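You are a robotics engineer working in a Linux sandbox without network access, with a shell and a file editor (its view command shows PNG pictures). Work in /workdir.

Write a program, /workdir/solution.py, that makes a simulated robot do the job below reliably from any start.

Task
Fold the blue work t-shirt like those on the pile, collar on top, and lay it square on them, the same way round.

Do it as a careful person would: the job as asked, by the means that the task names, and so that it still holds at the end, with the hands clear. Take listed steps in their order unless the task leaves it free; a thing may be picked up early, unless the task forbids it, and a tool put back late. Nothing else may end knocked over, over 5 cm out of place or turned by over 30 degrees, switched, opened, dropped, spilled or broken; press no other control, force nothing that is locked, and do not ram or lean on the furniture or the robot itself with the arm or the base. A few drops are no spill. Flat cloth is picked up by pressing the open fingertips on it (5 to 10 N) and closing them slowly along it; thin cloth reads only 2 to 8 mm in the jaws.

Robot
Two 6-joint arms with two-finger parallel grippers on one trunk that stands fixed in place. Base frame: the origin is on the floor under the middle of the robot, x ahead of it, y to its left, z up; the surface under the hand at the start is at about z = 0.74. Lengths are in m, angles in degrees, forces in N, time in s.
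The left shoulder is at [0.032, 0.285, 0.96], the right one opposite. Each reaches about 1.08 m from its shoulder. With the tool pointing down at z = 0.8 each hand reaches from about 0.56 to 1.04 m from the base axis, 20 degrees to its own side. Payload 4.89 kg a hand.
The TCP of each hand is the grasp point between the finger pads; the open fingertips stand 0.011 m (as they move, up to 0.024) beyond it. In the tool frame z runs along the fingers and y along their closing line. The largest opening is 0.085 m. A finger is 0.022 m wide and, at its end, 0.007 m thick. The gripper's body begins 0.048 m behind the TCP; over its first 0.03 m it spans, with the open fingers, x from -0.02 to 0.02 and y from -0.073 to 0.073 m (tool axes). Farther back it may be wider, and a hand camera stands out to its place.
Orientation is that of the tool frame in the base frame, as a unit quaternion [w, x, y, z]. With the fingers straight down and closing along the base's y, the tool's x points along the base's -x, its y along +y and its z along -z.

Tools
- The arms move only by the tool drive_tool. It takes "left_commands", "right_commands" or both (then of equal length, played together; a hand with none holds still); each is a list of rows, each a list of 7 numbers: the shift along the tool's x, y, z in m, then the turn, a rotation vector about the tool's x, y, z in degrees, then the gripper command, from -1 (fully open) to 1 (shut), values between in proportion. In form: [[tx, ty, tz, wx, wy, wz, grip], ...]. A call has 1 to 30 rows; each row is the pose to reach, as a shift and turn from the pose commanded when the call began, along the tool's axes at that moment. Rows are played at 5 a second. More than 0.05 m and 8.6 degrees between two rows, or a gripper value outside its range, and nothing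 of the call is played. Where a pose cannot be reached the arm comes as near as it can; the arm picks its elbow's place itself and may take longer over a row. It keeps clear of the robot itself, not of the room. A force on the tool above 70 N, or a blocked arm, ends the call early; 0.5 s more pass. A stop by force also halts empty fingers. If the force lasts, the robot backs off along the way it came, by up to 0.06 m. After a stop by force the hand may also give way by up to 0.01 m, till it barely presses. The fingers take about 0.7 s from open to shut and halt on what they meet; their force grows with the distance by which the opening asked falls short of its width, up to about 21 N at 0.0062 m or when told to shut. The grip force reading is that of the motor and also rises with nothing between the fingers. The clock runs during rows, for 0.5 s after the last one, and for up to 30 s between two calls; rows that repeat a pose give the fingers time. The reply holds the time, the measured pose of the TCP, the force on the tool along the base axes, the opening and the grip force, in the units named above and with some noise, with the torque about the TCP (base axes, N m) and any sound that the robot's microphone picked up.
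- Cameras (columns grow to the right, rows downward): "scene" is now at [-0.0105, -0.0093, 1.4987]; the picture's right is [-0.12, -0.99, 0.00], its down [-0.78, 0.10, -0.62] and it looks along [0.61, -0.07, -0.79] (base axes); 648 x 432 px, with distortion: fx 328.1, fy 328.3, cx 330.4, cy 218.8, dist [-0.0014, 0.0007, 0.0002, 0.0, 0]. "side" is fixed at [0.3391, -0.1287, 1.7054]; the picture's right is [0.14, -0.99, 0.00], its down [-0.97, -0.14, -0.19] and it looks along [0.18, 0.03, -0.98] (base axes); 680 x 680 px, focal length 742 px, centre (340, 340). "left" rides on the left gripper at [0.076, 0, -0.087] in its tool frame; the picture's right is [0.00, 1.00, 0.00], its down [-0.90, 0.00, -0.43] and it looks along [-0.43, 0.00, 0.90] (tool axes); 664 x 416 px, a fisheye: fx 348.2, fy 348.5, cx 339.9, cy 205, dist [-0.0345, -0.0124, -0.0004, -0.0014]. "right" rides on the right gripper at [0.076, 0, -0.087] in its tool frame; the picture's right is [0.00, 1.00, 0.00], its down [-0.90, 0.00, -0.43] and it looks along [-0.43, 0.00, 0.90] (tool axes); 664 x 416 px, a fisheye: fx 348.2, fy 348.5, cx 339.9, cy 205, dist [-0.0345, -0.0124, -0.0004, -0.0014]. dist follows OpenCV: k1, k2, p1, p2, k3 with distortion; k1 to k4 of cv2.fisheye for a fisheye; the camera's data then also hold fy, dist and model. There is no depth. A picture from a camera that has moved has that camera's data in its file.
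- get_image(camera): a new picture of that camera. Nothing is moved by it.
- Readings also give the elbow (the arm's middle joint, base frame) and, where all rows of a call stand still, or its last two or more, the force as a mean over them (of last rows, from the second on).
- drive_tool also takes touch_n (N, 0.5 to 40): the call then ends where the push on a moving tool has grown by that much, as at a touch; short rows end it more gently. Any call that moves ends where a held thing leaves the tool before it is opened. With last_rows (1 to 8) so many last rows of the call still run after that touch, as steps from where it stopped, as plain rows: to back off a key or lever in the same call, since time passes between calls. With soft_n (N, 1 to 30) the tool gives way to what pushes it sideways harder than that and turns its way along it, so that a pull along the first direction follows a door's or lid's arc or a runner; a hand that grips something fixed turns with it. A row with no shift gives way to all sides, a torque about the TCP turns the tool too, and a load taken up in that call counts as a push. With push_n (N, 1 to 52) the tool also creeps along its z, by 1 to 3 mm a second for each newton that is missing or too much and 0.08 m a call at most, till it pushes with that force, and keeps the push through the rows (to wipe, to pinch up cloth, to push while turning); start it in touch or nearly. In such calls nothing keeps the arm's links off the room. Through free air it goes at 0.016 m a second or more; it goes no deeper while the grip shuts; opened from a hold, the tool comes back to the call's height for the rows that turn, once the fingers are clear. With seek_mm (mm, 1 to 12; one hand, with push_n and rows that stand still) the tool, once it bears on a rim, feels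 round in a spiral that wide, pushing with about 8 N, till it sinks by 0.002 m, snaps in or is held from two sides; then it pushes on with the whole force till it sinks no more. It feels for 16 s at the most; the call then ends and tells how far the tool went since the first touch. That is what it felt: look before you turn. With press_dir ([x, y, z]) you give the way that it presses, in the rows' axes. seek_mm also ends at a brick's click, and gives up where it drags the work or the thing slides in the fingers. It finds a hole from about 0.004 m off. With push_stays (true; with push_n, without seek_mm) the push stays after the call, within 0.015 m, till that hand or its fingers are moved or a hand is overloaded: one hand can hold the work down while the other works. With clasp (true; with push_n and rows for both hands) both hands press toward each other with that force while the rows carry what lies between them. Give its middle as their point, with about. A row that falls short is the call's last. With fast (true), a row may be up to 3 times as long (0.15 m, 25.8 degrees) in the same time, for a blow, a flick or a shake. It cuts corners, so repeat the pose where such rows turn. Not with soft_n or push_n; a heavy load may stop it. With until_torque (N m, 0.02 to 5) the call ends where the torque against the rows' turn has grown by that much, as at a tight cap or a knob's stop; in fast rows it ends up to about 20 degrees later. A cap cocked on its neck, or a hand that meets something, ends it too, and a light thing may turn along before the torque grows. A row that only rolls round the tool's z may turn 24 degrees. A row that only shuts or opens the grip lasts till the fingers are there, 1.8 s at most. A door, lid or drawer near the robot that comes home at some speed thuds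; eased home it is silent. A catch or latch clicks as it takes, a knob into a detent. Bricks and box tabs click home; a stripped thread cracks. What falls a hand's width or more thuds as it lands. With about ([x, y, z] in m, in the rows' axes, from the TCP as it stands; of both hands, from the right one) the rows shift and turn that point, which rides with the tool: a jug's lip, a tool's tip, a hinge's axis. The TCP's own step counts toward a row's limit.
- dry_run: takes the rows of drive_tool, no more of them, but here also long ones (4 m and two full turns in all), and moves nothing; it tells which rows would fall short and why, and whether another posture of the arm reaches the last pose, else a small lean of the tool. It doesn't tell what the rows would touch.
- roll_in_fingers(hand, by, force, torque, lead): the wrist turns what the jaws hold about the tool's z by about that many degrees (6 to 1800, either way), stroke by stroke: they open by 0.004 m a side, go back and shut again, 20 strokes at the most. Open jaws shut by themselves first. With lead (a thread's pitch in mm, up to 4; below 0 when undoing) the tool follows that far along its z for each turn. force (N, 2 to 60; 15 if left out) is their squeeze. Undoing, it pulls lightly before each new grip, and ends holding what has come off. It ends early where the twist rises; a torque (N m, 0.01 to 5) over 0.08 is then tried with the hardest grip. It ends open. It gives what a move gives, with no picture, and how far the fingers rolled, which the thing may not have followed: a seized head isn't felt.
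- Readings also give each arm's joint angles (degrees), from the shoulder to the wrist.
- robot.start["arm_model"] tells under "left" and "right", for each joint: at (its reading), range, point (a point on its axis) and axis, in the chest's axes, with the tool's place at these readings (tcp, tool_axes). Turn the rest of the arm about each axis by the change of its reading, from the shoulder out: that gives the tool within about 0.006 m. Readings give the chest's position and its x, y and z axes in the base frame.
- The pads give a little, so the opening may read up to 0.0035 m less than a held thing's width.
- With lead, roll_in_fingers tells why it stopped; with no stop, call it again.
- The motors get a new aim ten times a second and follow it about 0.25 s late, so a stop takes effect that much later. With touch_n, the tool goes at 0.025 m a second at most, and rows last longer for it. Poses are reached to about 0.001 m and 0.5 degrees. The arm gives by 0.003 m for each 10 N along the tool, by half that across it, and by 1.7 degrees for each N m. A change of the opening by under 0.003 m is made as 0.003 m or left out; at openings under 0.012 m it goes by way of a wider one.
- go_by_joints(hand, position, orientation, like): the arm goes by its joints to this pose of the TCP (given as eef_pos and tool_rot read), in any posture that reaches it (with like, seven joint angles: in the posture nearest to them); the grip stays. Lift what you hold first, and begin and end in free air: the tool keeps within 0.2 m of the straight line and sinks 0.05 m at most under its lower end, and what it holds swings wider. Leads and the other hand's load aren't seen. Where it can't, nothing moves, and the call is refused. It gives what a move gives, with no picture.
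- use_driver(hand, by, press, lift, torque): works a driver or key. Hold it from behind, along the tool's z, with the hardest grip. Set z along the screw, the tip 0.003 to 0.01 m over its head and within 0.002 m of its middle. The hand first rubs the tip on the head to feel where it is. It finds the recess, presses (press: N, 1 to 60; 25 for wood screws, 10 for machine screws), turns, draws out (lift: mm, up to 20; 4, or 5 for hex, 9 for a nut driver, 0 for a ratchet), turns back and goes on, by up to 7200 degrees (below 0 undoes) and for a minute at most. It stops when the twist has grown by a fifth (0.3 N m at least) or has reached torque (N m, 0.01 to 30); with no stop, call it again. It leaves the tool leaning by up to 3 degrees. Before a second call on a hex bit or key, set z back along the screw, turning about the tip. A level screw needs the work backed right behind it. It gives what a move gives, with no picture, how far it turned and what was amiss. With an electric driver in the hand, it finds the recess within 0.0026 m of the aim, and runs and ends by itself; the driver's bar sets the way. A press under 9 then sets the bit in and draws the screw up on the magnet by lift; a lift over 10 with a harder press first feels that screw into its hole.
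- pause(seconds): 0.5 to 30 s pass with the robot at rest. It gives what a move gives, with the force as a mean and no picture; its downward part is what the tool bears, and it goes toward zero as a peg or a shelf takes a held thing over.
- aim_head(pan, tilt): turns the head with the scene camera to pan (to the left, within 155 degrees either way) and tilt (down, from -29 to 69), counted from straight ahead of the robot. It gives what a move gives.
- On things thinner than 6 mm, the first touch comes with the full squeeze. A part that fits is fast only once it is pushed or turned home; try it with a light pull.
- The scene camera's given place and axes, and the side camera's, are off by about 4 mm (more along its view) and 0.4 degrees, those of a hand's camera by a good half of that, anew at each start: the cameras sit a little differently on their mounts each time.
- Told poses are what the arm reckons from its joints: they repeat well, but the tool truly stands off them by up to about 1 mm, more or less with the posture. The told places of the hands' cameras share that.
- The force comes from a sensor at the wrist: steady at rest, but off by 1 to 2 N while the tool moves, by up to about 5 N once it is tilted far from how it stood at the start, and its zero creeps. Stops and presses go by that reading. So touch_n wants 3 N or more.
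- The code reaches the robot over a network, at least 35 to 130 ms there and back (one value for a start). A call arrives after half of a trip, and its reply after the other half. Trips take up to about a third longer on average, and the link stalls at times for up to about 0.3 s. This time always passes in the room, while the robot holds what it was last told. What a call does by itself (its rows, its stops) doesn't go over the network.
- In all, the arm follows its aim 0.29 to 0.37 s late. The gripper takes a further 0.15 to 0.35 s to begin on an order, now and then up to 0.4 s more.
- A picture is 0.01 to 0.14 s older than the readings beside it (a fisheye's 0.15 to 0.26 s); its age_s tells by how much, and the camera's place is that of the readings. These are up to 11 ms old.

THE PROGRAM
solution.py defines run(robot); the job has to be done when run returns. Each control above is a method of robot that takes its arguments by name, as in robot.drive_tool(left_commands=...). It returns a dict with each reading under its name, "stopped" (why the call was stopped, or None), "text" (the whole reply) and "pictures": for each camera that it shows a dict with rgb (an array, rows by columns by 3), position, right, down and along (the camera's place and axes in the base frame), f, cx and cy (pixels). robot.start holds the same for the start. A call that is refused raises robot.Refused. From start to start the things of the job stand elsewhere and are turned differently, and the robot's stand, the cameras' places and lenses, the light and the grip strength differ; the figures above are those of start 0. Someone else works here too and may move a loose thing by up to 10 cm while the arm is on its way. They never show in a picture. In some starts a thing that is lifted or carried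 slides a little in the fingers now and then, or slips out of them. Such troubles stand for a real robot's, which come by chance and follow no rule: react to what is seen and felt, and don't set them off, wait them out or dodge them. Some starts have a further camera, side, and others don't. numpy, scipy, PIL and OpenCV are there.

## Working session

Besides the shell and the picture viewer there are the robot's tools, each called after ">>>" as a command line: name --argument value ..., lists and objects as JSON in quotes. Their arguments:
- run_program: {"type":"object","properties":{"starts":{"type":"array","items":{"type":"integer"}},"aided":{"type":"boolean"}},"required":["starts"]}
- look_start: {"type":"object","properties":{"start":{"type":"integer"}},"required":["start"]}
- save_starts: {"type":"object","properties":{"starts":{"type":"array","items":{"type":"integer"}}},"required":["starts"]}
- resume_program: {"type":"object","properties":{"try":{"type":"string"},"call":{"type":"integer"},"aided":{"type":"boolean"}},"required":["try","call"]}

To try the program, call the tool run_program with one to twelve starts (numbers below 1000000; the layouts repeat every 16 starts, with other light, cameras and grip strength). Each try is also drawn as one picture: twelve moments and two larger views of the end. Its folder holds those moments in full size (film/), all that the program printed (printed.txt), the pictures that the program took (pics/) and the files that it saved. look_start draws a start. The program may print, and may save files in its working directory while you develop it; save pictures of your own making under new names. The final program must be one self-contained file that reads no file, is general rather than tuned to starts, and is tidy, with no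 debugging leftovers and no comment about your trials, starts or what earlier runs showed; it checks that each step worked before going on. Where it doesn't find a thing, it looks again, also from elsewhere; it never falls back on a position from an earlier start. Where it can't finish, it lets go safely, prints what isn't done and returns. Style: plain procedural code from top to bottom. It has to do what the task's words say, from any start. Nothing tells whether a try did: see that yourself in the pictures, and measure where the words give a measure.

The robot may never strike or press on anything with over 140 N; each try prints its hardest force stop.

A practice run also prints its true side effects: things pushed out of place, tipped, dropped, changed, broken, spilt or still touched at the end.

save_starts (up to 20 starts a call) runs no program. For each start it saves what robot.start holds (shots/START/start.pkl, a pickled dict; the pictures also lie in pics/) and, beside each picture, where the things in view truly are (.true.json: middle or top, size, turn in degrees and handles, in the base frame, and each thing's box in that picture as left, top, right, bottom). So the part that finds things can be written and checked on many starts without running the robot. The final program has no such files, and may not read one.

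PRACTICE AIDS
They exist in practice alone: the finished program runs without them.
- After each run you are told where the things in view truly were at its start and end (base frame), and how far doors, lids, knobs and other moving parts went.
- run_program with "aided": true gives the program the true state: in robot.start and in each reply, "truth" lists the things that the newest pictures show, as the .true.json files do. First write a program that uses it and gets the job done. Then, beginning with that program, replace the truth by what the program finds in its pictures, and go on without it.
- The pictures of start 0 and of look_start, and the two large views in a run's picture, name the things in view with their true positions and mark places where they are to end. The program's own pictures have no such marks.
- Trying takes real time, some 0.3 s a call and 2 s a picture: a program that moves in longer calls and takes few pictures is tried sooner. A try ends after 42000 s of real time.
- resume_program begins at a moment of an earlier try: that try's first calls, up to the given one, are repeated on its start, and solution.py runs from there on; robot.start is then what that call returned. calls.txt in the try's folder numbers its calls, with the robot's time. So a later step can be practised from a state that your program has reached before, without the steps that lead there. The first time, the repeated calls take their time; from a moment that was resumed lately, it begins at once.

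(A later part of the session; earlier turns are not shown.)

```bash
    return travel({h: (touching(xy, R, width, 0.12), R, width) for h, (xy, R) in goals.items()})


def pinch(goals, width, inner, raised=0.0):
    """Press the open fingertips on the cloth and close them along it; a hand's finger on its inner side stays put."""
    if move({h: [(touching(xy, R, width, up + raised), R, width) for up in (0.04, 0.008, 0.002, -0.001)]
             for h, (xy, R) in goals.items()}):
        return
    paths = {h: [] for h in goals}
    for s in (0.75, 0.5, 0.25, 0.0, 0.0) if any(inner[h].any() for h in goals) else (0.6, 0.0):
        for h, (xy, R) in goals.items():
            place = touching(xy + inner[h] * width * (1 - s) / 2, R, s * width, raised - 0.001 * (s > 0))
            paths[h].append((place, R, s * width))
    if play(paths):
        set_jaws(goals, 0.0)


def close_look(hand, point, inward, radius):
    """Where the hand's camera finds a target that was seen from afar: (point, inward) or None."""
    pic = picture(hand)
    if radius:
        steps = np.arange(-0.12, 0.12, 0.0015)
        area = point + np.stack(np.meshgrid(steps, steps, indexing="ij"), -1)
        near = (norm(area - point, axis=-1) < radius + 0.02) & (area[..., 0] > S["bench"]["front"])
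        found = blobs(lookup(pic, level(area, TABLE + 0.004))[0] & near, 150)
        if found:
            points = area[found[0]]
            end = farthest(points, -inward, 0.004)
            if norm(end - point) < radius:
                return end, unit(points[norm(points - end, axis=1) < 0.035].mean(0) - end)
        if radius < ANY_TIP:
            return None
    ends = edge_scan(pic, placed_row([-0.012, 0.06], [0.012, 0.06], [*point, bearing(inward)], 7), -inward, reach=0.11)
    return (np.median(ends, 0), inward) if len(ends) > 2 else None


def take_hold(targets, leeway=90, width=0.04, inset=0.014, way=None, yaw=None, least=0.0):
    """Pinch with each hand its target, at least so thick; returns whether that worked.

    A target is a point of the outline, the direction into the cloth, and a search radius for a corner or 0 for an
    edge. The jaws close along the edge, or along a given way into the cloth, which makes the pinch a hinge."""
    for deeper in (0.0, 0.004, 0.008):
        goals = grasp_goals(targets, leeway, way, yaw)
        if not goals:
            note("no grasp", targets)  #dbg
            return False
        let_go(targets)
        if hover(goals, max(width, 0.045)):
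            return False
        found = {h: close_look(h, *target) for h, target in targets.items()}
        for h in targets: note("target", h, *targets[h], "->", *(found[h] or ()))  #dbg
        if not all(found.values()):
            return False
        for h, (point, inward) in found.items():
            depth = inset + 0.004 * (targets[h][2] > 0) if way is None else inset / max(inward @ way, 0.7)
            found[h] = (point + inward * (depth + deeper), inward)
        goals = grasp_goals(found, leeway, way, yaw)
        if not goals:
            return False
        pinch(goals, width, toward_other({h: goals[h][0] for h in goals}) if way is None else dict.fromkeys(goals, way))
        targets = {h: target for h, target in targets.items() if not holds(h) or opening(h) < least}
        if not targets:
            return True
    return False


def set_free(way, width, sweep, sink=0.0, floor=TABLE):
    """Let go of a hinge: the fingers behind stay put as they open, then all sweep the cloth's end flat and rise."""
    tips, turns = {h: fingertips(h) for h in HANDS}, in_hand()[1]
    for length in sweep * np.array([1, 0.85, 0.7, 0.5]):
        places = {h: tips[h] + at(way * (width / 2 + length), 0) for h in HANDS}
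        ends = carrying(places, turns, way, floor=floor, last={h: pose(h) for h in HANDS})
        if ends:
            break
    else:
        raise Trouble("there is no room to let go")
    note("sweep", length, *[f"{h} {turns[h][:, 2].round(2)} {ends[h][1][:, 2].round(2)}" for h in HANDS])  #dbg

    def finger(h, R, opened, on, up):
        place = tips[h] + at(way * (opened / 2 + on), up + opened / 2 * abs(R[2, 1]))
        return place - R[:, 2] * fingertip(opened), R, opened

    move({h: [finger(h, turns[h], s * width, 0, 0) for s in (0.5, 1, 1)]
          + [finger(h, ends[h][1], width, length, up) for up in (-sink, 0.012, 0.05)] for h in HANDS}, step=0.015)


def look_along(fit, places):
    """Let go, and take the hands' pictures from above these places of the shirt, looking toward its collar."""
    let_go(places)
    travel({h: (*spot(h, at(placed(place, fit), TABLE + 0.27), fit[2] + 180), 0.085) for h, place in places.items()})
    return {h: picture(h) for h in places}


# ---------------------------------------------------------------- opening the shirt up

def hanging(hands):
    """How far the shirt hangs below the hands; None where they have lost it."""
    top = np.mean([pose(h)[0] for h in hands], 0)
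    pic = head_picture(top - UP * 0.3)
    ys = [pose(h)[0][1] for h in hands]
    y, depth = np.meshgrid(np.arange(min(ys) - 0.13, max(ys) + 0.13, 0.004), np.arange(0, top[2] - TABLE + 0.05, 0.004))
    sheet = np.stack([np.full_like(y, top[0]), y, top[2] - depth], -1)
    sight = sheet - pic["position"]
    behind = pic["position"] + sight * (TABLE - pic["position"][2]) / np.minimum(sight[..., 2:], -0.01)
    found = blobs(lookup(pic, sheet)[0] & ~on_pile(behind[..., :2]), 300)
    if not found or not all(holds(h) for h in hands):
        return None
    note("hanging", float(depth[found[0]].max()), 0, max(ys) - min(ys))  #dbg
    return float(depth[found[0]].max())


def see_heap():
    """The shirt's patch and the cells in sight, from a hand above it where one has a good view."""
    shirt, seen = see_shirt()
    above = at(S["shirt"] - [0.08, 0], TABLE + 0.3)
    for hand in ("right", "left"):
        R = leaned(hand, above, down(), 20)
        if R is not None:
            move({hand: [(above, R, 0.085)], OTHER[hand]: [park(OTHER[hand])]}, step=0.08, rest=1)
            close, in_sight, _ = shirt_in(picture(hand))
            if close is not None and (close & shirt).sum() > 0.6 * shirt.sum():
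                return close, in_sight
            break
    return shirt, seen


def first_grip():
    """Take a pointed lobe of the heap that has not been tried; returns whether that worked."""
    shirt, seen = see_heap()
    edge = outline(shirt)
    bend, blind, middle = bends(edge), grown(~seen, 4), box_of(edge)[0]
    tips = np.flatnonzero(bend >= ndimage.maximum_filter1d(bend, 11, mode="wrap"))
    for k in sorted(tips, key=lambda k: abs(wrap(bearing(edge[k] - middle) + 130)) + max(0, 60 - bend[k])):
        if blind[cell_of(edge[k])] or any(norm(edge[k] - p) < 0.03 for p in S["lobes"]):
            continue
        inward = leftward(unit(edge[(k + 6) % len(edge)] - edge[k - 6]))
        for hand in ("right", "left"):
            if grasps(hand, edge[k], bearing(inward), 90):
                if norm(pose(OTHER[hand])[0] - park(OTHER[hand])[0]) > 0.05:
                    withdraw([OTHER[hand]])
                S["lobes"].append(edge[k])
                return take_hold({hand: (edge[k], inward, 0.02 if bend[k] > 40 else 0)})
    S["lobes"] = []
    return False


def second_grip(hand):
    """Let the shirt hang from one hand, trail its lowest tip on the bench and take that with the other.

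    Returns a length that the cloth between the hands has at least, or None."""
    free, side = OTHER[hand], OUT[hand]
    x, y = max(S["bench"]["front"] + 0.14, 0.55), min(work_y(0.6), 0.22) + 0.08 * (hand == "right")
    p = pose(hand)[0]
    let_go([free])
    move({hand: [spot(hand, at(p, max(p[2], 1.0)))] + [spot(hand, [x, y + 0.1 * side, z]) for z in (1.3, 1.56)],
          free: [spot(free, at(pose(free)[0], 1.05)), park(free), park(free)]}, step=0.08, rest=2)
    depth = hanging([hand])
    if depth is None:
        return None
    S["shirt"], way = np.array([x, y]), [spot(hand, [x, y - 0.03 * side, TABLE + depth + 0.04])]
    inward = np.array([0, side])
    for aside, lower in ((0.3, 0.22), (0.36, 0.36)):
        move({hand: way + [spot(hand, [x, y + aside * side, TABLE + max(depth - lower, 0.15)])]}, step=0.06)
        way = []
        cloth = lookup(head_picture([x, y, TABLE]), level(GRID, TABLE + 0.004))[0]
        found = blobs(cloth & on_bench(GRID) & (np.abs(GRID[..., 0] - x) < 0.2), 0.002 / CELL ** 2)
        if found and take_hold({free: (farthest(GRID[np.any(found, 0)], -inward), inward, ANY_TIP)}):
            S["newer"] = free
            return min(depth - 0.08, norm(pose("left")[0] - pose("right")[0]) + 0.15)
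        withdraw([free])
    return None


def lift_and_stretch(span, yaws, drop, known):
    """Raise both hands before the head, the right one lower by drop, and draw the cloth between them taut.

    Where its length is known, the force tells what little is missing; else the hands feel their way apart."""
    x, y = max(S["bench"]["front"] + 0.14, 0.5), min(work_y(span), 0.3)
    height = max(1.1, *(pose(h)[0][2] for h in HANDS))
    ways, widest = {}, {}
    for h in HANDS:
        p, R = pose(h)
        goal = np.array([x, y + OUT[h] * span / 2, 1.4 + OUT[h] * drop / 2])
        end = spot(h, [x, y + OUT[h] * 0.42, goal[2]], yaws[h])
        lean = max((end[1], spot(h, goal, yaws[h])[1]), key=lambda turn: turn[2, 2])
        middle = spot(h, at(p + (goal - p) * [0.5, 0.7, 0], height), yaws[h] + wrap(yaw_of(R) - yaws[h]) / 2)
        ways[h], widest[h] = [middle, (goal, lean)], [(end[0], lean)]
    move(ways, step=0.07, rest=3 if known else 1)
    if both_hold() and not known:
        move(widest, step=0.02, touch_n=4.0)
    wider = 0.0
    while both_hold() and known and wider < 0.05 and tension() < 2.0:
        wider += min((2.8 - tension()) / 80, 0.026 - wider / 3)
        move({h: [(way[1][0] + [0, OUT[h] * wider / 2, 0], way[1][1])] for h, way in ways.items()}, step=0.01, rest=1)
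    return both_hold()


def lay_start():
    """How far ahead a hanging shirt begins its way onto the bench."""
    return max(S["bench"]["front"] - 0.08, 0.27)


def farthest_reach(y, height, yaws):
    """How far ahead both hands can hold the cloth at these places along the bench."""
    x = S["bench"]["back"] - 0.08
    while x > 0.6 and any(leaned(h, [x, y[h], TABLE + height], down(yaws[h]), 60) is None for h in HANDS):
        x -= 0.01
    return x


def lay_end(depth):
    """Lower the lower part of the hanging shirt on the bench and trail it some way, so that its end lies open."""
    span = pose("left")[0][1] - pose("right")[0][1] - 0.015
    middle = work_y(max(span + 0.06, 0.66))
    y = {h: middle + OUT[h] * span / 2 for h in HANDS}
    end = max(S["bench"]["front"] + 0.09, 0.42)
    far = min(farthest_reach(y, 0.25, dict.fromkeys(HANDS, 0.0)), end + depth - 0.05)
    height = float(np.clip(1.15 * depth - 0.92 * (far - end), 0.07, 0.4))
    stations = np.linspace([lay_start(), depth + 0.03], [far, height], 4)
    move({h: [spot(h, [x, y[h], TABLE + up]) for x, up in stations] for h in HANDS}, step=0.06)
    S["shirt"] = np.array([end + 0.15, middle])


def hem_corners(shirt, seen, depth):
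    """The two corners of the laid shirt's near end, if that is straight and wide enough to be the hem.

    The side below the newer hold lies open; the other may be tucked under, which will do for the left one."""
    points = GRID[shirt]
    points = points[points[:, 0] < points[:, 0].min() + 0.17]
    left, right = (farthest(points, heading(a), 0.004) for a in (135, -135))
    along, width = unit(right - left), norm(right - left)
    edge = (outline(shirt) - left) @ np.array([along, leftward(along)]).T
    edge = edge[(edge[:, 0] > 0.03) & (edge[:, 0] < width - 0.03) & (edge[:, 1] < 0.1)]
    if len(edge) < 10 or not 0.31 < width < 0.51 or depth < 0.46:
        return None
    rough = np.abs(edge[:, 1] - np.polyval(np.polyfit(*edge.T, 2), edge[:, 0])).max()
    note("hem?", width, rough, np.abs(edge[:, 1]).max(), along, S["newer"], grown(~seen, 4)[cell_of(left)])  #dbg
    if rough > 0.013 or np.abs(edge[:, 1]).max() > 0.056 or abs(along[0]) > 0.34:
        return None
    if width < 0.43 and grown(~seen, 4)[cell_of(left)]:
        return right - along * min(width + 0.09, 0.44), right
    return (left, right) if width > 0.43 or (S["newer"] == "right" and depth > 0.51) else None


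def next_grip(shirt, hem):
    """Take the near end of the laid shirt: both corners where it is the hem, else its tip.

    Returns a length that the cloth between the hands has at least, or None."""
    tip = farthest(GRID[shirt], heading(180))
    choices = [{h: (tip, heading(0), ANY_TIP)} for h in (OTHER[S["newer"]], S["newer"])]
    if hem:
        choices.insert(0, {"left": (hem[0], heading(-45), ANY_TIP), "right": (hem[1], heading(45), 0.06)})
    topview("hem" if hem else "tip", S["dbgpic"], hem or [tip])  #dbg
    targets = next((c for c in choices if grasp_goals(c, 90)), None)
    if targets is None or not take_hold(targets):
        withdraw([h for h in HANDS if not holds(h)] or [S["newer"]])
        return None
    S["newer"] = next(iter(targets))
    line = pose("left")[0] - pose("right")[0]
    return np.hypot(line[1], abs(line[0]) + abs(line[2])) - (0.0 if len(targets) == 2 else 0.07)


def hem_to_side(shirt):
    """With the shirt laid collar first from its hem, move the left hand to the shoulder below the right."""
    edge = outline(shirt)
    peak = farthest(edge, heading(-168), 0.002)
    shoulder = edge[(np.abs(norm(edge - peak, axis=1) - 0.085) + (edge[:, 1] > peak[1])).argmin()]
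    topview("collar", S["dbgpic"], [peak, shoulder])  #dbg
    if shoulder[0] - peak[0] > 0.07 or not 0.07 < peak[1] - pose("right")[0][1] < 0.26:
        note("no shoulder", peak, shoulder)  #dbg
        return False
    x = max(pose("right")[0][0] - 0.13, shoulder[0] + 0.27)
    move({h: [spot(h, [x, pose(h)[0][1] - 0.01 * OUT[h], TABLE + 0.08])] for h in HANDS}, step=0.06)
    let_go(["left"])
    move({"right": [spot("right", pose("right")[0] + [-0.02, -0.1, 0.03])],
          "left": [spot("left", pose("left")[0] + [-0.06, 0, 0.08])]}, step=0.06)
    return take_hold({"left": (shoulder, leftward(unit(shoulder - peak)), 0)}, 60)


def find_side():
    """Pass the shirt from hold to hold till the right hand has a corner of the hem and the left its shoulder."""
    span = hem = None
    while time_left() > 0:
        if span is None or not both_hold():
            if not any(holds(h) for h in HANDS) and not first_grip():
                withdraw(HANDS)
                continue
            hem, span = None, second_grip("left" if holds("left") else "right")
        depth = span and lift_and_stretch(span, dict.fromkeys(HANDS, 0.0), 0.0, known=False) and hanging(HANDS)
        span = None
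        if not depth:
            continue
        width = pose("left")[0][1] - pose("right")[0][1]
        by_hem = hem and depth > 0.55 and 0.3 < width < 0.53
        lay_end(depth)
        shirt, seen = see_shirt()
        hem = hem_corners(shirt, seen, depth)
        by_hem = by_hem or (not hem and depth > 0.66 and 0.39 < width < 0.53)
        if by_hem and both_hold() and hem_to_side(shirt):
            return
        if both_hold():
            span = next_grip(shirt, hem)
    raise Trouble("the shirt could not be opened up")


# ---------------------------------------------------------------- laying it flat

def top_edge(across):
    """How far below the shirt's top its upper edge runs, so far from the middle."""
    return float(np.interp(abs(across), *PATTERN[:6].T))


def sleeve_end(fit):
    """Where the upper edge of the near sleeve should end, or leave the bench."""
    across = min(SLEEVE_TIP[0], placed([0, SLEEVE_TIP[1]], fit)[0] - S["bench"]["front"] - 0.008)
    return placed([-across, top_edge(across)], fit)


def match_collar(shirt, seen, guess):
    """The fit, near a guess, at which the collar and the near shoulder lie on the outline, and how far they are off."""
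    edge = (shirt ^ grown(shirt, 1)) & ~grown(~seen, 1)
    depth = (ndimage.distance_transform_edt(~edge) * np.where(shirt, 1, -1) - 0.5) * CELL
    line = along_line(np.concatenate([PATTERN[5:0:-1] * [-1, 1], PATTERN[:6]]), 0.008)
    line = line[(line[:, 0] > -0.2) & (line[:, 0] < 0.06)]
    points, wanted = np.concatenate([line, line + [0, 0.012]]), np.repeat([0, 0.011], len(line))
    best = np.array(guess, float)
    for reach, step, turn in ((0.11, 0.005, 4.0), (0.006, 0.001, 0.5)):
        shifts = np.stack(np.meshgrid(*[np.arange(-reach, reach + 1e-6, step)] * 2), -1).reshape(-1, 2)
        found = []
        for angle in best[2] + turn * np.arange(-8, 9):
            cells = (placed(points, [*best[:2], angle]) + shifts[:, None] - GRID[0, 0]) / CELL
            depths = ndimage.map_coordinates(depth, cells.transpose(2, 0, 1), order=1, cval=-1)
            miss = np.minimum(np.abs(depths - wanted), 0.01).mean(1)
            found.append((miss.min(), *(best[:2] + shifts[miss.argmin()]), angle))
        error, *best = min(found)
    return np.array(best), error


def lay_side(depth, yaws, beyond):
    """Lay the shirt that hangs by a side with its collar to the left, that side folded over on top; returns its fit.

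    The right hand holds the hem so far beyond the side's fold. The shirt is trailed a little toward its
    collar, which keeps the free corner of the hem from curling."""
    span = norm(fingertips("left") - fingertips("right")) - 0.002
    drop = fingertips("left")[2] - fingertips("right")[2]
    top = max(max(left_end(S["pile"]) + 0.11, LEFT_HAND_LEAST_Y) + LENGTH, S["least collar y"])
    y, x0 = {"left": top - 0.03, "right": top - 0.03 - span}, lay_start()
    fold = max(x0 + 0.14, S["bench"]["front"] + 0.03) + SLEEVE_TIP[0] + SIDE_FOLD
    fold = min(fold, farthest_reach(y, 0.035, yaws) - beyond / 2)
    ways = {}
    for h, extra in (("left", 0.0), ("right", beyond)):
        first = [x0, y[h] - 0.14 * (fold - x0), depth + 0.03 + OUT[h] * drop / 2]
        path = [*np.linspace(first, [fold + extra - 0.012, y[h] - OUT[h] * 0.002, 0.04], 4),
                [fold, y[h] - OUT[h] * 0.006, max(0.7 * extra, 0.02)], [fold - extra, y[h] - OUT[h] * 0.011, 0.012]]
        poses = [spot(h, np.add(p, [0, 0, TABLE + 0.012]), yaws[h]) for p in path]
        ways[h] = [(p - R[:, 2] * fingertip(0.0) - 0.012 * UP, R) for p, R in poses]
    move({h: way[:4] for h, way in ways.items()}, step=0.06)
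    move({h: way[4:] for h, way in ways.items()}, step=0.03)
    S["shirt"] = np.array([fold - SIDE_FOLD, top - LENGTH / 2])
    return np.array([fold - SIDE_FOLD, top, -90.0])


def inspect_side(guess):
    """Let go and look at a shirt laid with its collar to the left.

    Gives its fit, the near corner of the hem, the near sleeve's tip, points of the far fold, whether the print shows,
    and how far it is from lying open (rough) and from lying ready to be folded (uneven), 1 being what will just do."""
    pics = look_along(guess, {"left": [-0.08, 0.19], "right": [-0.08, 0.72]})
    top, seen, tone = shirt_in(pics["left"])
    bottom = shirt_in(pics["right"])[0]
    if top is None or bottom is None:
        raise Trouble("the shirt did not come to lie open")
    fit, error = match_collar(top, seen, guess)
    corner = farthest(GRID[bottom], heading(guess[2] - 45), 0.004)
    tip = farthest(GRID[top & (GRID[..., 0] > S["bench"]["front"] + 0.008)], heading(guess[2] - 95), 0.004)
    face_up = (print_on(top, seen, tone) & (norm(GRID - placed([0, 0.19], fit), axis=-1) < 0.11)).sum() > 30
    fit[2] = bearing(corner - fit[:2]) + np.degrees(np.arctan2(HALF_BODY, LENGTH))
    inward = heading(fit[2] + 90)
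    far = np.concatenate([edge_scan(pics[h], placed_row([0.05, a], [0.05, b], fit, 16), inward)
                          for h, a, b in (("left", 0.07, 0.3), ("right", 0.52, 0.65))])
    skew = abs(norm(corner - fit[:2]) - np.hypot(HALF_BODY, LENGTH))
    rough = max((error - 0.0025) / 0.0012, skew / 0.04, norm(tip - sleeve_end(fit)) / 0.075,
                abs(wrap(fit[2] - guess[2])) / 10)
    uneven = max(rough, skew / 0.02, np.abs((far - fit[:2]) @ inward - SIDE_FOLD).max(initial=0) / NEAT)
    note("side", fit, "guess", guess, "faults", np.array([max((error - 0.0025) / 0.0012, 0), (norm(corner - fit[:2]) - np.hypot(HALF_BODY, LENGTH)) / 0.04, norm(tip - sleeve_end(fit)) / 0.075, wrap(fit[2] - guess[2]) / 10, np.abs((far - fit[:2]) @ inward - SIDE_FOLD).max(initial=0) / NEAT]), "face", face_up, error)  #dbg
    topview("rough" if rough > 1 else "front" if face_up else "flat", pics["left"], [corner, tip], [placed(np.concatenate([PATTERN[::-1] * [-1, 1], PATTERN]), fit)], other=pics["right"])  #dbg
    return {"fit": fit, "corner": corner, "tip": tip, "far": far, "face up": face_up, "rough": rough, "uneven": uneven}


def spread_out():
    """Bring the shirt to lie flat, print down, collar to the left and the far side folded in; returns how it lies.

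    Lifting it by the near side and laying it again turns it over and smooths it. From where it lies flat
    with the print up, it is lifted by the line of that side's fold."""
    flap = HALF_BODY - 0.012 - SIDE_FOLD
    while True:
        find_side()
        span, beyond = LENGTH - 0.06, flap
        yaws = {"left": np.clip(wrap(yaw_of(pose("left")[1]) - 90), -150, 90), "right": -100.0}
        for roughest in (2.3, 1.6, 1.5, 1.5, 1.5, 1.5):
            depth = lift_and_stretch(span, yaws, 0.1 - beyond, known=True) and hanging(HANDS)
            if not depth:
                break
            lie = inspect_side(lay_side(depth, yaws, beyond))
            if not lie["face up"] and not beyond and lie["uneven"] < 1:
                return lie
            if lie["rough"] > roughest:
                withdraw(HANDS)
                take_hold({"left": (lie["tip"], heading(0), ANY_TIP)})
                break
            fit = lie["fit"]
            if lie["face up"] and lie["rough"] < 1:
                beyond, across = 0.0, SIDE_FOLD - 0.005
                hem = (placed([-SIDE_FOLD - 0.004, LENGTH], fit), -heading(fit[2]), 0)
            else:
                beyond, across = flap, SIDE_FOLD + 0.008
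                hem = (lie["corner"], heading(fit[2] + 135), 0.04)
            shoulder = (placed([-across, top_edge(across)], fit), heading(fit[2] - 20), 0)
            if not take_hold({"left": shoulder, "right": hem}, 45):
                break
            span = norm(fingertips("left") - fingertips("right"))
            yaws = {h: yaw_of(pose(h)[1]) for h in HANDS}


# ---------------------------------------------------------------- folding

def long_edge(pic, fit, side):
    """The far (1) or near (-1) edge of the shirt."""
    toward = heading(fit[2])
    starts = placed_row([0.06 * side, 0.08], [0.06 * side, 0.6], fit, 40)
    return edge_line(edge_scan(pic, starts, side * leftward(toward), TABLE + 0.006), toward)


def fold_near_side(lie):
    """Draw the shirt nearer by its sleeve and hem corner and fold them over onto the back; returns the strip's fit."""
    fit, inward = lie["fit"], heading(lie["fit"][2] + 90)
    far = edge_line(lie["far"], heading(fit[2]))
    targets = {"left": (lie["tip"], inward, 0.06), "right": (lie["corner"], heading(fit[2] + 135), 0.04)}
    if not take_hold(targets, 15, width=0.03, inset=0.02, way=inward):
        raise Trouble("the near side could not be taken")
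    starts, turns = in_hand()
    slack = sleeve_end(fit) - lie["tip"]
    starts["left"] += unit(slack) * max(norm(slack) - 0.012, 0)
    note("slack", slack)  #dbg
    flap = {h: (crossing(far, (starts[h], inward)) - starts[h]) @ inward - STRIP for h in HANDS}
    pull = max(placed([0, 0.3], fit)[0] - work_x(), 0.03)
    starts = {h: starts[h] - inward * pull + leftward(inward) * OUT[h] * 0.006 for h in HANDS}
    carry([({h: at(starts[h] + inward * pull * s, TABLE + 0.012) for h in HANDS}, turns, inward) for s in (0.9, 0.0)],
          step=0.03)
    fit = np.array([*(fit[:2] - inward * pull), fit[2]])
    middle = at(placed([0, 0.3], fit), TABLE)
    far, toward = long_edge(head_picture(middle), fit, 1)
    inward = leftward(toward)
    note("far fold", far, bearing(toward), "fit", fit, "flap", *flap.values())  #dbg

    def swung(angle, short, up):
        on, high = 1 - np.cos(np.radians(angle)), 0.6 * np.sin(np.radians(angle))
        tips = {h: at(starts[h] + inward * (flap[h] * on - short[h] * angle / 180), TABLE + up + flap[h] * high)
                for h in HANDS}
        return tips, turns, inward, angle / 6

    short = {"left": 0.05, "right": 0.035}
    carry([swung(angle, short, 0.012 + 0.01 * angle / 180) for angle in (40, 75, 110, 145, 180)], step=0.03)
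    near = long_edge(head_picture(middle), fit, -1)
    for h in HANDS:
        too_wide = (far - crossing(near, (starts[h], inward))) @ inward - STRIP
        short[h] -= np.clip(2 * too_wide, 0, 0.085)
    note("near fold", near[0], bearing(near[1]), "short", *short.values())  #dbg
    carry([swung(180, short, 0.015)], step=0.02)
    set_free(inward, 0.03, 0.04)
    return np.array([*(far - inward * STRIP / 2 + toward * ((fit[:2] - far) @ toward)), bearing(toward)])


def inspect_strip(guess):
    """The fit and the length of the shirt with its sides folded in, and how far across its hem ends on either side."""
    pics = look_along(guess, {"left": [0, 0.16], "right": [0, 0.65]})
    topview("strip", pics["right"], other=pics["left"])  #dbg
    toward, edges = heading(guess[2]), []
    for s in (1, -1):
        parts = [edge_scan(pics[h], placed_row([0.03 * s, a], [0.03 * s, b], guess, 16), s * leftward(toward))
                 for h, a, b in (("left", 0.07, 0.3), ("right", 0.44, 0.63))]
        edges.append(np.concatenate(parts))
    far, near = (edge_line(edge, toward) for edge in edges)
    middle, axis = (far[0] + near[0]) / 2, unit(far[1] + near[1])
    tops = edge_scan(pics["left"], placed_row([-0.11, 0.1], [0.11, 0.1], guess, 45), -toward)
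    if len(tops) < 10:
        raise Trouble("the collar is not in sight")
    fit = np.array([*(middle + axis * np.percentile((tops - middle) @ axis, 5)), bearing(axis)])
    hem = edge_scan(pics["right"], placed_row([-0.09, LENGTH - 0.1], [0.09, LENGTH - 0.1], fit, 20), axis)
    length = norm(crossing(edge_line(hem, leftward(axis)), (middle, axis)) - fit[:2])
    note("strip", fit, "length", length, "width", (far[0] - near[0]) @ leftward(axis))  #dbg
    halves = np.abs((np.concatenate(edges) - fit[:2]) @ leftward(axis))
    note("halves", np.percentile(halves, [0, 10, 50, 90, 100]))  #dbg
    if np.percentile(np.abs(halves - STRIP / 2), 90) > NEAT or abs(length - LENGTH) > 0.035:
        raise Trouble("the sides do not lie folded in evenly")
    return fit, length, [np.median((edge[-4:] - fit[:2]) @ leftward(axis)) for edge in edges]


def take_end(fit, places, width, inset, least):
    """Pinch the shirt's lower end with both hands at these places of it; returns whether that worked."""
    way = -heading(fit[2])
    targets = {h: (placed(places[h], fit), way, 0) for h in HANDS}
    return any(take_hold(targets, leeway, width, inset, way, fit[2] + 90, least) for leeway in (0, 30))


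def find_shoulders(guess, span):
    """The middle between the points of the shoulders' edge that lie so far apart, as the hands above them see it."""
    toward, found = heading(guess[2]), []
    for h, s in OUT.items():
        pic, outward = picture(h), s * leftward(toward)
        save(h + "_look", pic["rgb"][..., ::-1])  #dbg
        side = edge_scan(pic, placed_row([0.09 * s, 0.06], [0.09 * s, 0.12], guess), outward, TABLE + 0.008, 0.09)
        across = np.median((side - guess[:2]) @ outward) - (STRIP - span) / 2 if len(side) else span / 2
        starts = placed_row([(across - 0.01) * s, 0.08], [(across + 0.01) * s, 0.08], guess)
        top = edge_scan(pic, starts, -toward, reach=0.13)
        if len(top) > 2:
            found.append(np.median(top, 0) - outward * span / 2)
    if not found:
        raise Trouble("the shoulders are not in sight")
    note("shoulders", *found, "guess", placed([0, top_edge(span / 2)], guess))  #dbg
    return np.mean(found, 0)


def fold_hem(fit, length, sides):
    """Draw the strip by its hem to where both hands reach its top, and lay the hem there; returns the packet's fit."""
    if not take_end(fit, {h: [side - OUT[h] * 0.024, length] for h, side in zip(HANDS, sides)}, 0.038, 0.019, 0.0032):
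        raise Trouble("the hem could not be taken")
    way, radius = -heading(fit[2]), length / 2 - 0.055
    pull = max(fit[1] - max(S["least collar y"], 0.45), 0.0)
    starts, turns = in_hand()[0], {"left": down(fit[2] + 90), "right": down(fit[2] + 90, 15)}
    span = norm(starts["left"] - starts["right"])
    starts = {h: starts[h] + unit(starts[h] - starts[OTHER[h]]) * 0.004 for h in HANDS}
    note("hem pull", pull, *[f"{h} {pose(h)[1][:, 2].round(2)} {yaw_of(pose(h)[1]):.0f}" for h in HANDS])  #dbg
    path = [(0.0, 0.03)] + [(0.08 - back, 0.2) for back in np.linspace(min(pull, 0.08), pull, int(pull / 0.1) + 1)]
    path += [(radius * on - pull, radius * up) for on, up in ((0.7, 0.88), (1.2, 0.85), (1.5, 0.58), (1.7, 0.3))]
    carry([({h: at(starts[h] + way * on, TABLE + up) for h in HANDS}, turns, way) for on, up in path], step=0.04)
    shoulders = find_shoulders(np.array([*(fit[:2] - way * pull), fit[2]]), span)
    fit = np.array([*(shoulders + way * top_edge(span / 2)), fit[2]])
    ends = {h: placed([OUT[h] * (span / 2 + 0.004), HEM_BELOW_TOP + 0.038], fit) for h in HANDS}
    carry([({h: at(ends[h] - way * back, TABLE + up) for h in HANDS}, turns, way, 20)
           for back, up in ((0.015, 0.05), (0.0, 0.022))], step=0.025)
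    set_free(way, 0.03, 0.05, sink=0.004)
    watch_hands("hem")  #dbg
    return fit


# ---------------------------------------------------------------- the pile

def above_pile(fit):
    """A picture of the pile from the right hand above it."""
    travel({"right": (*spot("right", at(placed([0, -0.17], fit), PILE_TOP + 0.36), fit[2]), 0.085)}, 0.2)
    return picture("right")


def measure_pile(guess):
    """The pile's fit, going by its sides and its near edge."""
    fit = np.array(guess, float)
    for _ in range(3):
        pic, axis = above_pile(fit), heading(fit[2])
        scans = [(placed_row([0.04 * s, -0.1], [0.04 * s, 0.1], fit), s * leftward(axis)) for s in (1, -1)]
        scans.append((placed_row([-0.12, -0.08], [0.12, -0.08], fit, 20), -axis))
        edges = [edge_scan(pic, starts, way, PILE_TOP - 0.01, 0.24) for starts, way in scans]
        if min(len(edge) for edge in edges) < 4:
            note("pile trouble")  #dbg
            fit[:2] -= 0.04 * axis
            continue
        left, right, near = (edge_line(edge, way) for edge, way in zip(edges, (axis, axis, leftward(axis))))
        axis = unit(left[1] + right[1] - leftward(near[1]))
        corners = crossing(left, near), crossing(right, near)
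        found = np.array([*(np.mean(corners, 0) + axis * FOLDED_LENGTH / 2), bearing(axis)])
        note("pile seen", found, norm(corners[0] - corners[1]), S.get("piletruth"))  #dbg
        if norm(found[:2] - fit[:2]) < 0.05 and abs(norm(corners[0] - corners[1]) - FOLDED_WIDTH) < 0.04:
            return found
        fit = found
    raise Trouble("the pile cannot be made out")


def slide_pile(goal, tilt):
    """Push the pile sideways to the goal with both open fingertips against its foot."""
    start = S["pile"]
    side = -np.sign((goal[:2] - start[:2]) @ leftward(heading(start[2])))

    def finger(fit, away, up):
        R = down(fit[2] - 90 * side, tilt)
        return touching(placed([side * (FOLDED_WIDTH / 2 + 0.011 + away), 0], fit), R, 0.08, up), R, 0.08

    travel({"right": finger(start, 0.035, 0.12)}, 0.2, 0)
    way = [finger(start, 0.035, 0.06), finger(start, 0.035, 0.004), finger(start, 0.005, 0.003)]
    move({"right": way + [finger(start + (goal - start) * s, 0, 0.003) for s in (0.25, 0.5, 0.75, 1)]}, step=0.025)
    move({"right": [finger(goal, 0.035, 0.005), finger(goal, 0.045, 0.16)]})
    S["pile"] = measure_pile(goal)


def return_pile(leeway):
    """Push the pile back to where it stood, if it is farther off than this."""
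    for _ in range(2):
        if S["home"] is not None and abs((S["home"] - S["pile"])[:2] @ leftward(heading(S["home"][2]))) > leeway:
            withdraw(["left"])
            slide_pile(S["home"], 26)


def hanging_at(middle, height, angle, span, turns, floor=TABLE, banks=60):
    """The station at which the hands hold the packet's fold level about a middle, its print facing along a bearing.

    The turns are those of the tools for the bearing 0."""
    tips = {h: at(middle + OUT[h] * leftward(heading(angle)) * span / 2, height) for h in HANDS}
    return tips, {h: turned(UP, angle) @ turns[h] for h in HANDS}, heading(angle), 10, floor, banks


def draping(pile, span, turns, banks=60):
    """Stations that let the hanging packet down over the far edge of the pile and trail it to the near one.

    The last is where letting go ends. All are turned a little, since the leaning left hand draws its side farther."""
    pile = pile - [0, 0, 1.5]
    path = [(0.19, 0.375), (0.19, 0.315), (0.13, 0.255), (0.0, 0.155), (-0.1, 0.07), (-0.138, 0.022), (-0.225, 0.022)]
    return [hanging_at(placed([-0.002, along], pile), PILE_TOP + up, pile[2], span, turns, PILE_TOP,
                       banks if up > 0.2 else 60) for along, up in path]


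def pile_in_reach(pile):
    """The nearest place to the left at which both hands can lay the shirt on the pile without twisting it."""
    span, turns = 2 * FOLD_GRIP + 0.01, {"left": down(90, -18), "right": down(90, 8)}
    start = carrying(*hanging_at(np.array([0.6, -0.2]), TABLE + 0.42, -20, span, turns))
    for shift in [0.0, *np.arange(0.04, 0.7, 0.03)]:
        for turn in sorted({0.0, *np.clip(np.array([5, 14, 22]) - pile[2], 0, 120 * shift)}):
            pushed_short = pile + [0.01 - 0.12 * shift * (pile[2] > 0), max(shift - 0.02, 0) - 0.01, turn]
            ways = route(start, draping(pushed_short, span, turns, 10))
            if ways and all(way[0][1][2, 2] < -0.4 and way[-1][1][2, 2] < -0.8 for way in ways.values()):
                return pile + [0, shift, turn]
    raise Trouble("the pile is out of reach")


def fetch_pile():
    """Measure the pile, and push it into the reach of both hands where it is not."""
    S["pile"] = measure_pile(S["pile"])
    if S["home"] is None:
        S["home"] = S["pile"]
    goal = pile_in_reach(S["home"])
    note("pile goal", goal)  #dbg
    if goal[1] > S["pile"][1] + 0.015:
        slide_pile(goal, 0)


def lay_on_pile(fit):
    """Lift the packet by its fold and let it down on the pile with its other face up."""
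    places = {h: [OUT[h] * FOLD_GRIP, (LENGTH + HEM_BELOW_TOP) / 2 - 0.02] for h in HANDS}
    if not take_end(fit, places, 0.05, 0.012, 0.004):
        raise Trouble("the fold could not be taken")
    way, angle = -heading(fit[2]), fit[2]
    starts, turns = in_hand()
    start, span = (starts["left"] + starts["right"]) / 2, norm(starts["left"] - starts["right"]) + 0.004
    # Fingers that lean toward each other keep the hanging sides from spreading.
    turns = {h: turned([1, 0, 0], -OUT[h] * 8) @ turned(UP, -angle) @ turns[h] for h in HANDS}
    drape = draping(S["pile"], span, turns)
    risen = [*(start + way * 0.165), 0.43, angle]
    goal = [*np.mean(list(drape[0][0].values()), 0)[:2], 0.43, S["pile"][2]]
    path = [[*start, 0.03, angle], [*(start + way * 0.0825), 0.2145, angle], *np.linspace(risen, goal, 8)[:-1]]
    note("last grip", start, span, *[turns[h][:, 2] for h in HANDS])  #dbg
    carry([hanging_at(np.array([x, y]), TABLE + up, turn, span, turns) for x, y, up, turn in path] + drape[:1],
          step=0.04, rest=6)
    note("banks", *[float(np.degrees(np.arcsin(pose(h)[1][:2, 2] @ leftward(heading(S["pile"][2] - 1.5))) - np.arcsin(turns[h][1, 2]))) for h in HANDS], *[pose(h)[1][:, 2] for h in HANDS])  #dbg
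    S["may be on pile"] = True
    carry(drape[1:-1], step=0.025)
    set_free(-heading(S["pile"][2]), 0.035, 0.045, floor=PILE_TOP)
    withdraw(["left"])


# ---------------------------------------------------------------- checking the result

def on_top(pic, across, along, z):
    """Places on the pile, across and along it from its middle, and what the picture shows there."""
    places = np.stack(np.meshgrid(across, along, indexing="ij"), -1)
    return places, *lookup(pic, level(placed(places, S["pile"]), z))


def creases(light, plain):
    """How strongly ridges of about a finger's width shade the plain part of the cloth."""
    weight = np.float32(plain)
    fine, coarse = (cv2.GaussianBlur(light * weight, (0, 0), s) / (cv2.GaussianBlur(weight, (0, 0), s) + 1e-6)
                    for s in (1.2, 4))
    return float((fine - coarse)[plain].std())


def top_view(thickness):
    """The outline, the lettering and the creases of the pile with a shirt so thick on it, in the pile's axes."""
    pic, steps = above_pile(S["pile"]), np.arange(-0.28, 0.28, 0.002)
    save("pile", pic["rgb"][..., ::-1])  #dbg
    found = blobs(on_top(pic, steps, steps, PILE_TOP + thickness / 3)[1], 5000)
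    if not found:
        raise Trouble("the pile is not in sight")
    places, cloth, seen, tone = on_top(pic, steps, steps, PILE_TOP + thickness)
    patch, printed = found[0], print_on(cloth & found[0], seen, tone)
    if printed.sum() < 500:
        raise Trouble("the print does not show on top of the pile")
    light = places[printed]
    letters = light[np.abs(light[:, 1] - np.median(light[:, 1]) + 0.005) < 0.025]
    line = np.linalg.eigh(np.cov(letters.T))[1][:, 1]
    sides = np.array([[-steps[row].min(), steps[row].max()] for row in patch.T if row.sum() > 0.7 * patch.sum(0).max()])
    chest = patch & (np.abs(places[..., 0]) < 0.11) & (places[..., 1] < 0.06)
    view = {"low": places[patch].min(0), "high": places[patch].max(0),
            "bulge": (sides.max(0) - np.median(sides, 0)).max(),
            "letters": np.array([*letters.mean(0), wrap(bearing(line), 180)]),
            "creases": creases(tone[..., 0], chest & ~grown(~cloth, 10) & ~grown(printed, 5))}
    note("top view", *view.values())  #dbg
    return view


def find_collar():
    """The place on the pile of the shirt's top, going by the seam round its collar."""
    above = at(placed([0, 0.1], S["pile"]), PILE_TOP + 0.16)
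    travel({"right": (*spot("right", above, S["pile"][2]), 0.085)}, 0.16, 2)
    across, along = np.arange(-0.13, 0.13, 0.001), np.arange(-0.02, 0.2, 0.001)
    places, cloth, seen, tone = on_top(picture("right"), across, along, PILE_TOP + 0.01)
    save("collar", S["dbgpic"]["rgb"][..., ::-1])  #dbg
    plain = ~grown(~cloth | print_on(cloth, seen, tone), 7)
    if plain.mean() < 0.3:
        raise Trouble("the pile is not in sight")
    light = tone[..., 0] + tone[..., 2] / 2
    lines = cv2.GaussianBlur(light, (0, 0), 2.5) - light
    lines = np.float32(np.clip(lines / (2 * np.median(np.abs(lines[plain]))), -1, 1) * plain)
    arcs = [cv2.ellipse(np.zeros((201, 201), np.float32), (210, 100), (110, half), 0, 115, 245, 1)
            for half in (80, 85, 90, 95, 100)]
    match = np.max([cv2.filter2D(lines, -1, arc / arc.sum(), borderType=cv2.BORDER_CONSTANT) for arc in arcs], 0)
    note("collar", places[np.unravel_index(match.argmax(), match.shape)] + [0, COLLAR_DEPTH], match.max())  #dbg
    if not match.max() > 0.45:
        raise Trouble("the collar does not lie open on top")
    return places[np.unravel_index(match.argmax(), match.shape)] + [0, COLLAR_DEPTH]


def inspect_stack(below):
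    """Check the stacked shirt against the view of the one below; the more time there is to do better, the stricter."""
    top, collar = top_view(0.035), find_collar()
    beyond = np.maximum(top["high"] + [0, 0.008], -top["low"]) - [FOLDED_WIDTH / 2 - 0.003, FOLDED_LENGTH / 2]
    shifted = np.abs(top["letters"] - below["letters"]) / [0.028, 0.028, 7]
    faults = {"the shirt juts out over the pile": beyond.max() / NEAT,
              "the shirt is too wide": (top["high"][0] - top["low"][0] - FOLDED_WIDTH + 0.006) / NEAT,
              "some cloth sticks out": top["bulge"] / 0.02,
              "the collar is out of place": np.abs(collar - [0.005, FOLDED_LENGTH / 2 + 0.002]).max() / NEAT,
              "the shirt does not lie square on the pile": shifted.max(),
              "the shirt is creased": top["creases"] / np.hypot(below["creases"], 0.026)}
    worst = max(faults, key=faults.get)
    note("verdict", np.array(list(faults.values())), worst)  #dbg
    if S["now"]["time_s"] < 400: raise Trouble("once more")  #dbg
    if faults[worst] > min(0.75 + 0.4 * S["now"]["time_s"] / TIME_LIMIT, 1):
        raise Trouble(worst)


# ---------------------------------------------------------------- the job

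def find_things():
    S["shirt"] = survey()
    S["least collar y"] = left_end(pile_in_reach(S["pile"])) + FOLDED_LENGTH + 0.1


def fold_and_stack():
    """One go at the whole job, from a shirt that lies anyhow on the bench."""
    lie = spread_out()
    strip = fold_near_side(lie)
    packet = fold_hem(*inspect_strip(strip))
    fetch_pile()
    below = top_view(0.0)
    lay_on_pile(packet)
    inspect_stack(below)


def put_down():
    """Bring a shirt that is still held, or that lies on the pile, back to the free part of the bench."""
    if S["may be on pile"] and not any(holds(h) for h in HANDS):
        withdraw(HANDS)
        for place in ([0, 0], [0.08, -0.12], [-0.08, -0.12]):
            goals = grasp_goals({"right": (placed(place, S["pile"]), heading(0))}, 90)
            if goals and not holds("right") and not hover(goals, 0.045):
                pinch(goals, 0.04, {"right": np.zeros(2)}, PILE_TOP - TABLE + 0.003)
    S["may be on pile"] = False
    hand = next((h for h in ("right", "left") if holds(h)), None)
    if hand and pose("left")[0][1] < pose("right")[0][1] + 0.12:
        withdraw(HANDS)
    elif hand:
        let_go([OTHER[hand]])
        travel({OTHER[hand]: park(OTHER[hand])})
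        S["shirt"] = np.array([work_x() + 0.05, work_y(0.6)])
        path = (pose(hand)[0], 0.6), (S["shirt"], 0.7), (S["shirt"], 0.12)
        move({hand: [spot(hand, at(xy, TABLE + up)) for xy, up in path]})
        withdraw([hand])


def goes_well(step, *arguments):
    """Do a step; says what went wrong with it, if anything did."""
    try:
        step(*arguments)
    except (Trouble, S["robot"].Refused, ValueError) as trouble:
        print("Trouble:", trouble)
        note("TROUBLE", trouble)  #dbg
        if not isinstance(trouble, Trouble): note(__import__("traceback").format_exc())  #dbg
        return False
    return True


def run(robot):
    S.clear()
    S.update({"robot": robot, "now": robot.start, "gaze": None, "bench": {}, "pile": None, "home": None,
              "may be on pile": False, "lobes": [], "newer": "left"})
    S["jaw"] = {h: opening(h) for h in HANDS}
    if not goes_well(find_things):
        print("Not done: the shirt is neither folded nor on the pile.")
        return
    done = goes_well(fold_and_stack)
    for _ in range(8):
        if done or time_left() < 350:
            break
        goes_well(put_down)
        goes_well(return_pile, 0.09)
        goes_well(withdraw, HANDS)
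        done = goes_well(fold_and_stack)
    if any(holds(h) for h in HANDS):
        goes_well(put_down)
    if not goes_well(return_pile, 0.025):
        print("Not done: the pile may not be back in its place.")
    goes_well(withdraw, HANDS)
    watch("end", at(S["pile"], TABLE))  #dbg
    print("The shirt lies folded on the pile." if done else "Not done: the shirt is not neatly folded on the pile.")
E
cat > mk.py <<'E'
# mk.py [final]
import sys,builtins,symtable
src=open('main.py').read()
if 'final' in sys.argv:
    src=''.join(l for l in src.splitlines(True) if not l.rstrip().endswith('#dbg'))
open('solution.py','w').write(src)
for i,l in enumerate(src.split('\n'),1):
    if len(l)>120 and not l.endswith('#dbg'): print('LONG',i,len(l),l.strip()[:60])
top=symtable.symtable(src,'solution.py','exec')
known={s.get_name() for s in top.get_symbols() if s.is_assigned() or s.is_imported() or s.is_namespace()}|set(dir(builtins))
used=set()
def walk(t):
    for s in t.get_symbols():
        if s.is_global() and s.is_referenced():
            used.add(s.get_name())
            if s.get_name() not in known: print('UNDEFINED',s.get_name(),'in',t.get_name())
        elif t.get_type()=='function' and s.is_local() and not s.is_referenced() and s.get_name() not in ('_','.0') and not any(s.get_name() in free(c) for c in t.get_children()): print('unused local',s.get_name(),'in',t.get_name())
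    for c in t.get_children(): walk(c)
def free(t): return {s.get_name() for s in t.get_symbols() if s.is_free()}
walk(top)
print('unused:',sorted(n for n in known-set(dir(builtins))-used-{'run'}),len(src.split('\n')),'lines')
E
cat src/a.py src/b.py > main.py && rm -r src && python3 mk.py final && python3 mk.py
cat > sim/r6.py <<'E'
# r6.py FILE_A FILE_B SEED MODE CALLS : compares the commands of two programs on the mock
import bot
from bot import *
import traceback, multiprocessing as mp
seed,mode,N=int(sys.argv[3]),sys.argv[4],int(sys.argv[5])
class Stop(BaseException): pass
def one(i):
    f=sys.argv[1+i]; ld=bot.load; bot.load=lambda:ld(f)
    G,b,S=prepare(seed,**{**params(14),"mu_self":0.5}); os.makedirs(f'/tmp/c{i}',exist_ok=True); os.chdir(f'/tmp/c{i}'); os.system('rm -f *')
    G['watch_hands']=lambda *a:None; log=[]; dt=b.drive_tool; new='placed_row' in G
    def drive(**k):
        log.append((b.where()[-70:],k))
        if len(log)>N: raise Stop()
        return dt(**{a:(np.round(v,5).tolist() if a.endswith('commands') else v) for a,v in k.items()})
    b.drive_tool=drive; so=G['spread_out']; n=[0]
    def spread():
        n[0]+=1
        if n[0]>1 or mode=='heap': return so()
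        G['withdraw'](G['HANDS']); top=max(G['left_end'](S['pile'])+0.785,0.41)
        c=b.c; a,d=c.U[:,0].copy(),c.U[:,1]; z=np.full(len(a),T+0.0013); h=0.135; a=-a
        m=a>h; z[m]+=0.003; a[m]=2*h-a[m]
        x=max(G['lay_start']()+0.14,S['bench']['front']+0.03)+0.372; c.X[:,0]=x+a; c.X[:,1]=top-d; c.X[:,2]=z; c.V[:]=0; c.still=0; b.idle(1); S['shirt']=np.array([x,top-0.3])
        if mode=='side':
            G['find_side']=lambda:G['take_hold']({'left':(np.array([x-0.14,top-0.03]),np.array([0.34,-0.94]),0),'right':(np.array([x-.238,top-.675]),np.array([.7071,.7071]),0.04)},45)
            return so()
        r=G['inspect_side'](np.array([x,top,-90.]))
        return r if new else (r[0],r[1],r[2],G['edge_line'](r[3],G['heading'](r[0][2])))
    G['spread_out']=spread
    try: G['run'](b)
    except Stop: pass
    except Exception: traceback.print_exc()
    return log
with mp.get_context('fork').Pool(2) as p: A,B=p.map(one,[0,1],1)
print(len(A),len(B))
for i,((wa,a),(wb,b)) in enumerate(zip(A,B)):
    d=max((np.abs(np.array(a[k],float)-np.array(b[k],float)).max() if k in b and np.shape(a[k])==np.shape(b[k]) else 9) for k in a)
    if d>2e-4 or set(a)!=set(b): print('differ at',i,d,wa,'|',wb); break
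else: print('same up to',wa)
E
cd sim && export OMP_NUM_THREADS=1 OPENBLAS_NUM_THREADS=1; for m in "0 flat 75" "2 heap 60" "9 side 45"; do timeout 250 python3 r6.py /workdir/old/ref035.py /workdir/solution.py $m 2>&1 | tail -8; done
```

```text
unused local s in along_line
unused local width in best_pair
unused local first in play
unused local rest in move
unused local width in set_jaws
unused local least in blobs
unused local start in survey
unused local near in toward_other
unused local least_x in grasp_goals
unused local width in hover
unused local least in take_hold
unused local width in set_free
unused local sink in set_free
unused local length in set_free
unused local finger in set_free
unused local fit in look_along
unused local stations in lay_end
unused local tip in next_grip
unused local x in hem_to_side
unused local s in fold_near_side
unused local short in swung
unused local up in swung
unused local on in swung
unused local high in swung
unused local s in inspect_strip
unused local places in take_end
unused local radius in fold_hem
unused local turns in fold_hem
unused local ends in fold_hem
unused local pic in measure_pile
unused local middle in hanging_at
unused local height in hanging_at
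unused local span in hanging_at
unused local turns in hanging_at
unused local span in draping
unused local turns in draping
unused local banks in draping
unused: [] 1537 lines
unused local s in along_line
unused local width in best_pair
unused local first in play
unused local rest in move
unused local width in set_jaws
unused local least in blobs
unused local start in survey
unused local near in toward_other
unused local least_x in grasp_goals
unused local width in hover
unused local least in take_hold
unused local width in set_free
unused local sink in set_free
unused local finger in set_free
unused local fit in look_along
unused local stations in lay_end
unused local x in hem_to_side
unused local s in fold_near_side
unused local short in swung
unused local up in swung
unused local on in swung
unused local high in swung
unused local s in inspect_strip
unused local places in take_end
unused local radius in fold_hem
unused local turns in fold_hem
unused local ends in fold_hem
unused local pic in measure_pile
unused local middle in hanging_at
unused local height in hanging_at
unused local span in hanging_at
unused local turns in hanging_at
unused local span in draping
unused local turns in draping
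unused local banks in draping
unused: [] 1605 lines
  File "<solution>", line 1528, in run
  File "<solution>", line 1508, in goes_well
  File "<solution>", line 1458, in fold_and_stack
  File "<solution>", line 1470, in stack
KeyError: 1
Trouble: once more
22 76
same up to un>goes_well>fold_and_stack>stack>top_view>above_pile>travel>move>play
61 61
same up to tack>spread_out>find_side>second_grip>take_hold>hover>travel>move>play
46 46
differ at 12 0.0054791666666664796 n>goes_well>fold_and_stack>spread_out>take_hold>hover>travel>move>play | n>goes_well>fold_and_stack>spread_out>take_hold>hover>travel>move>play
```

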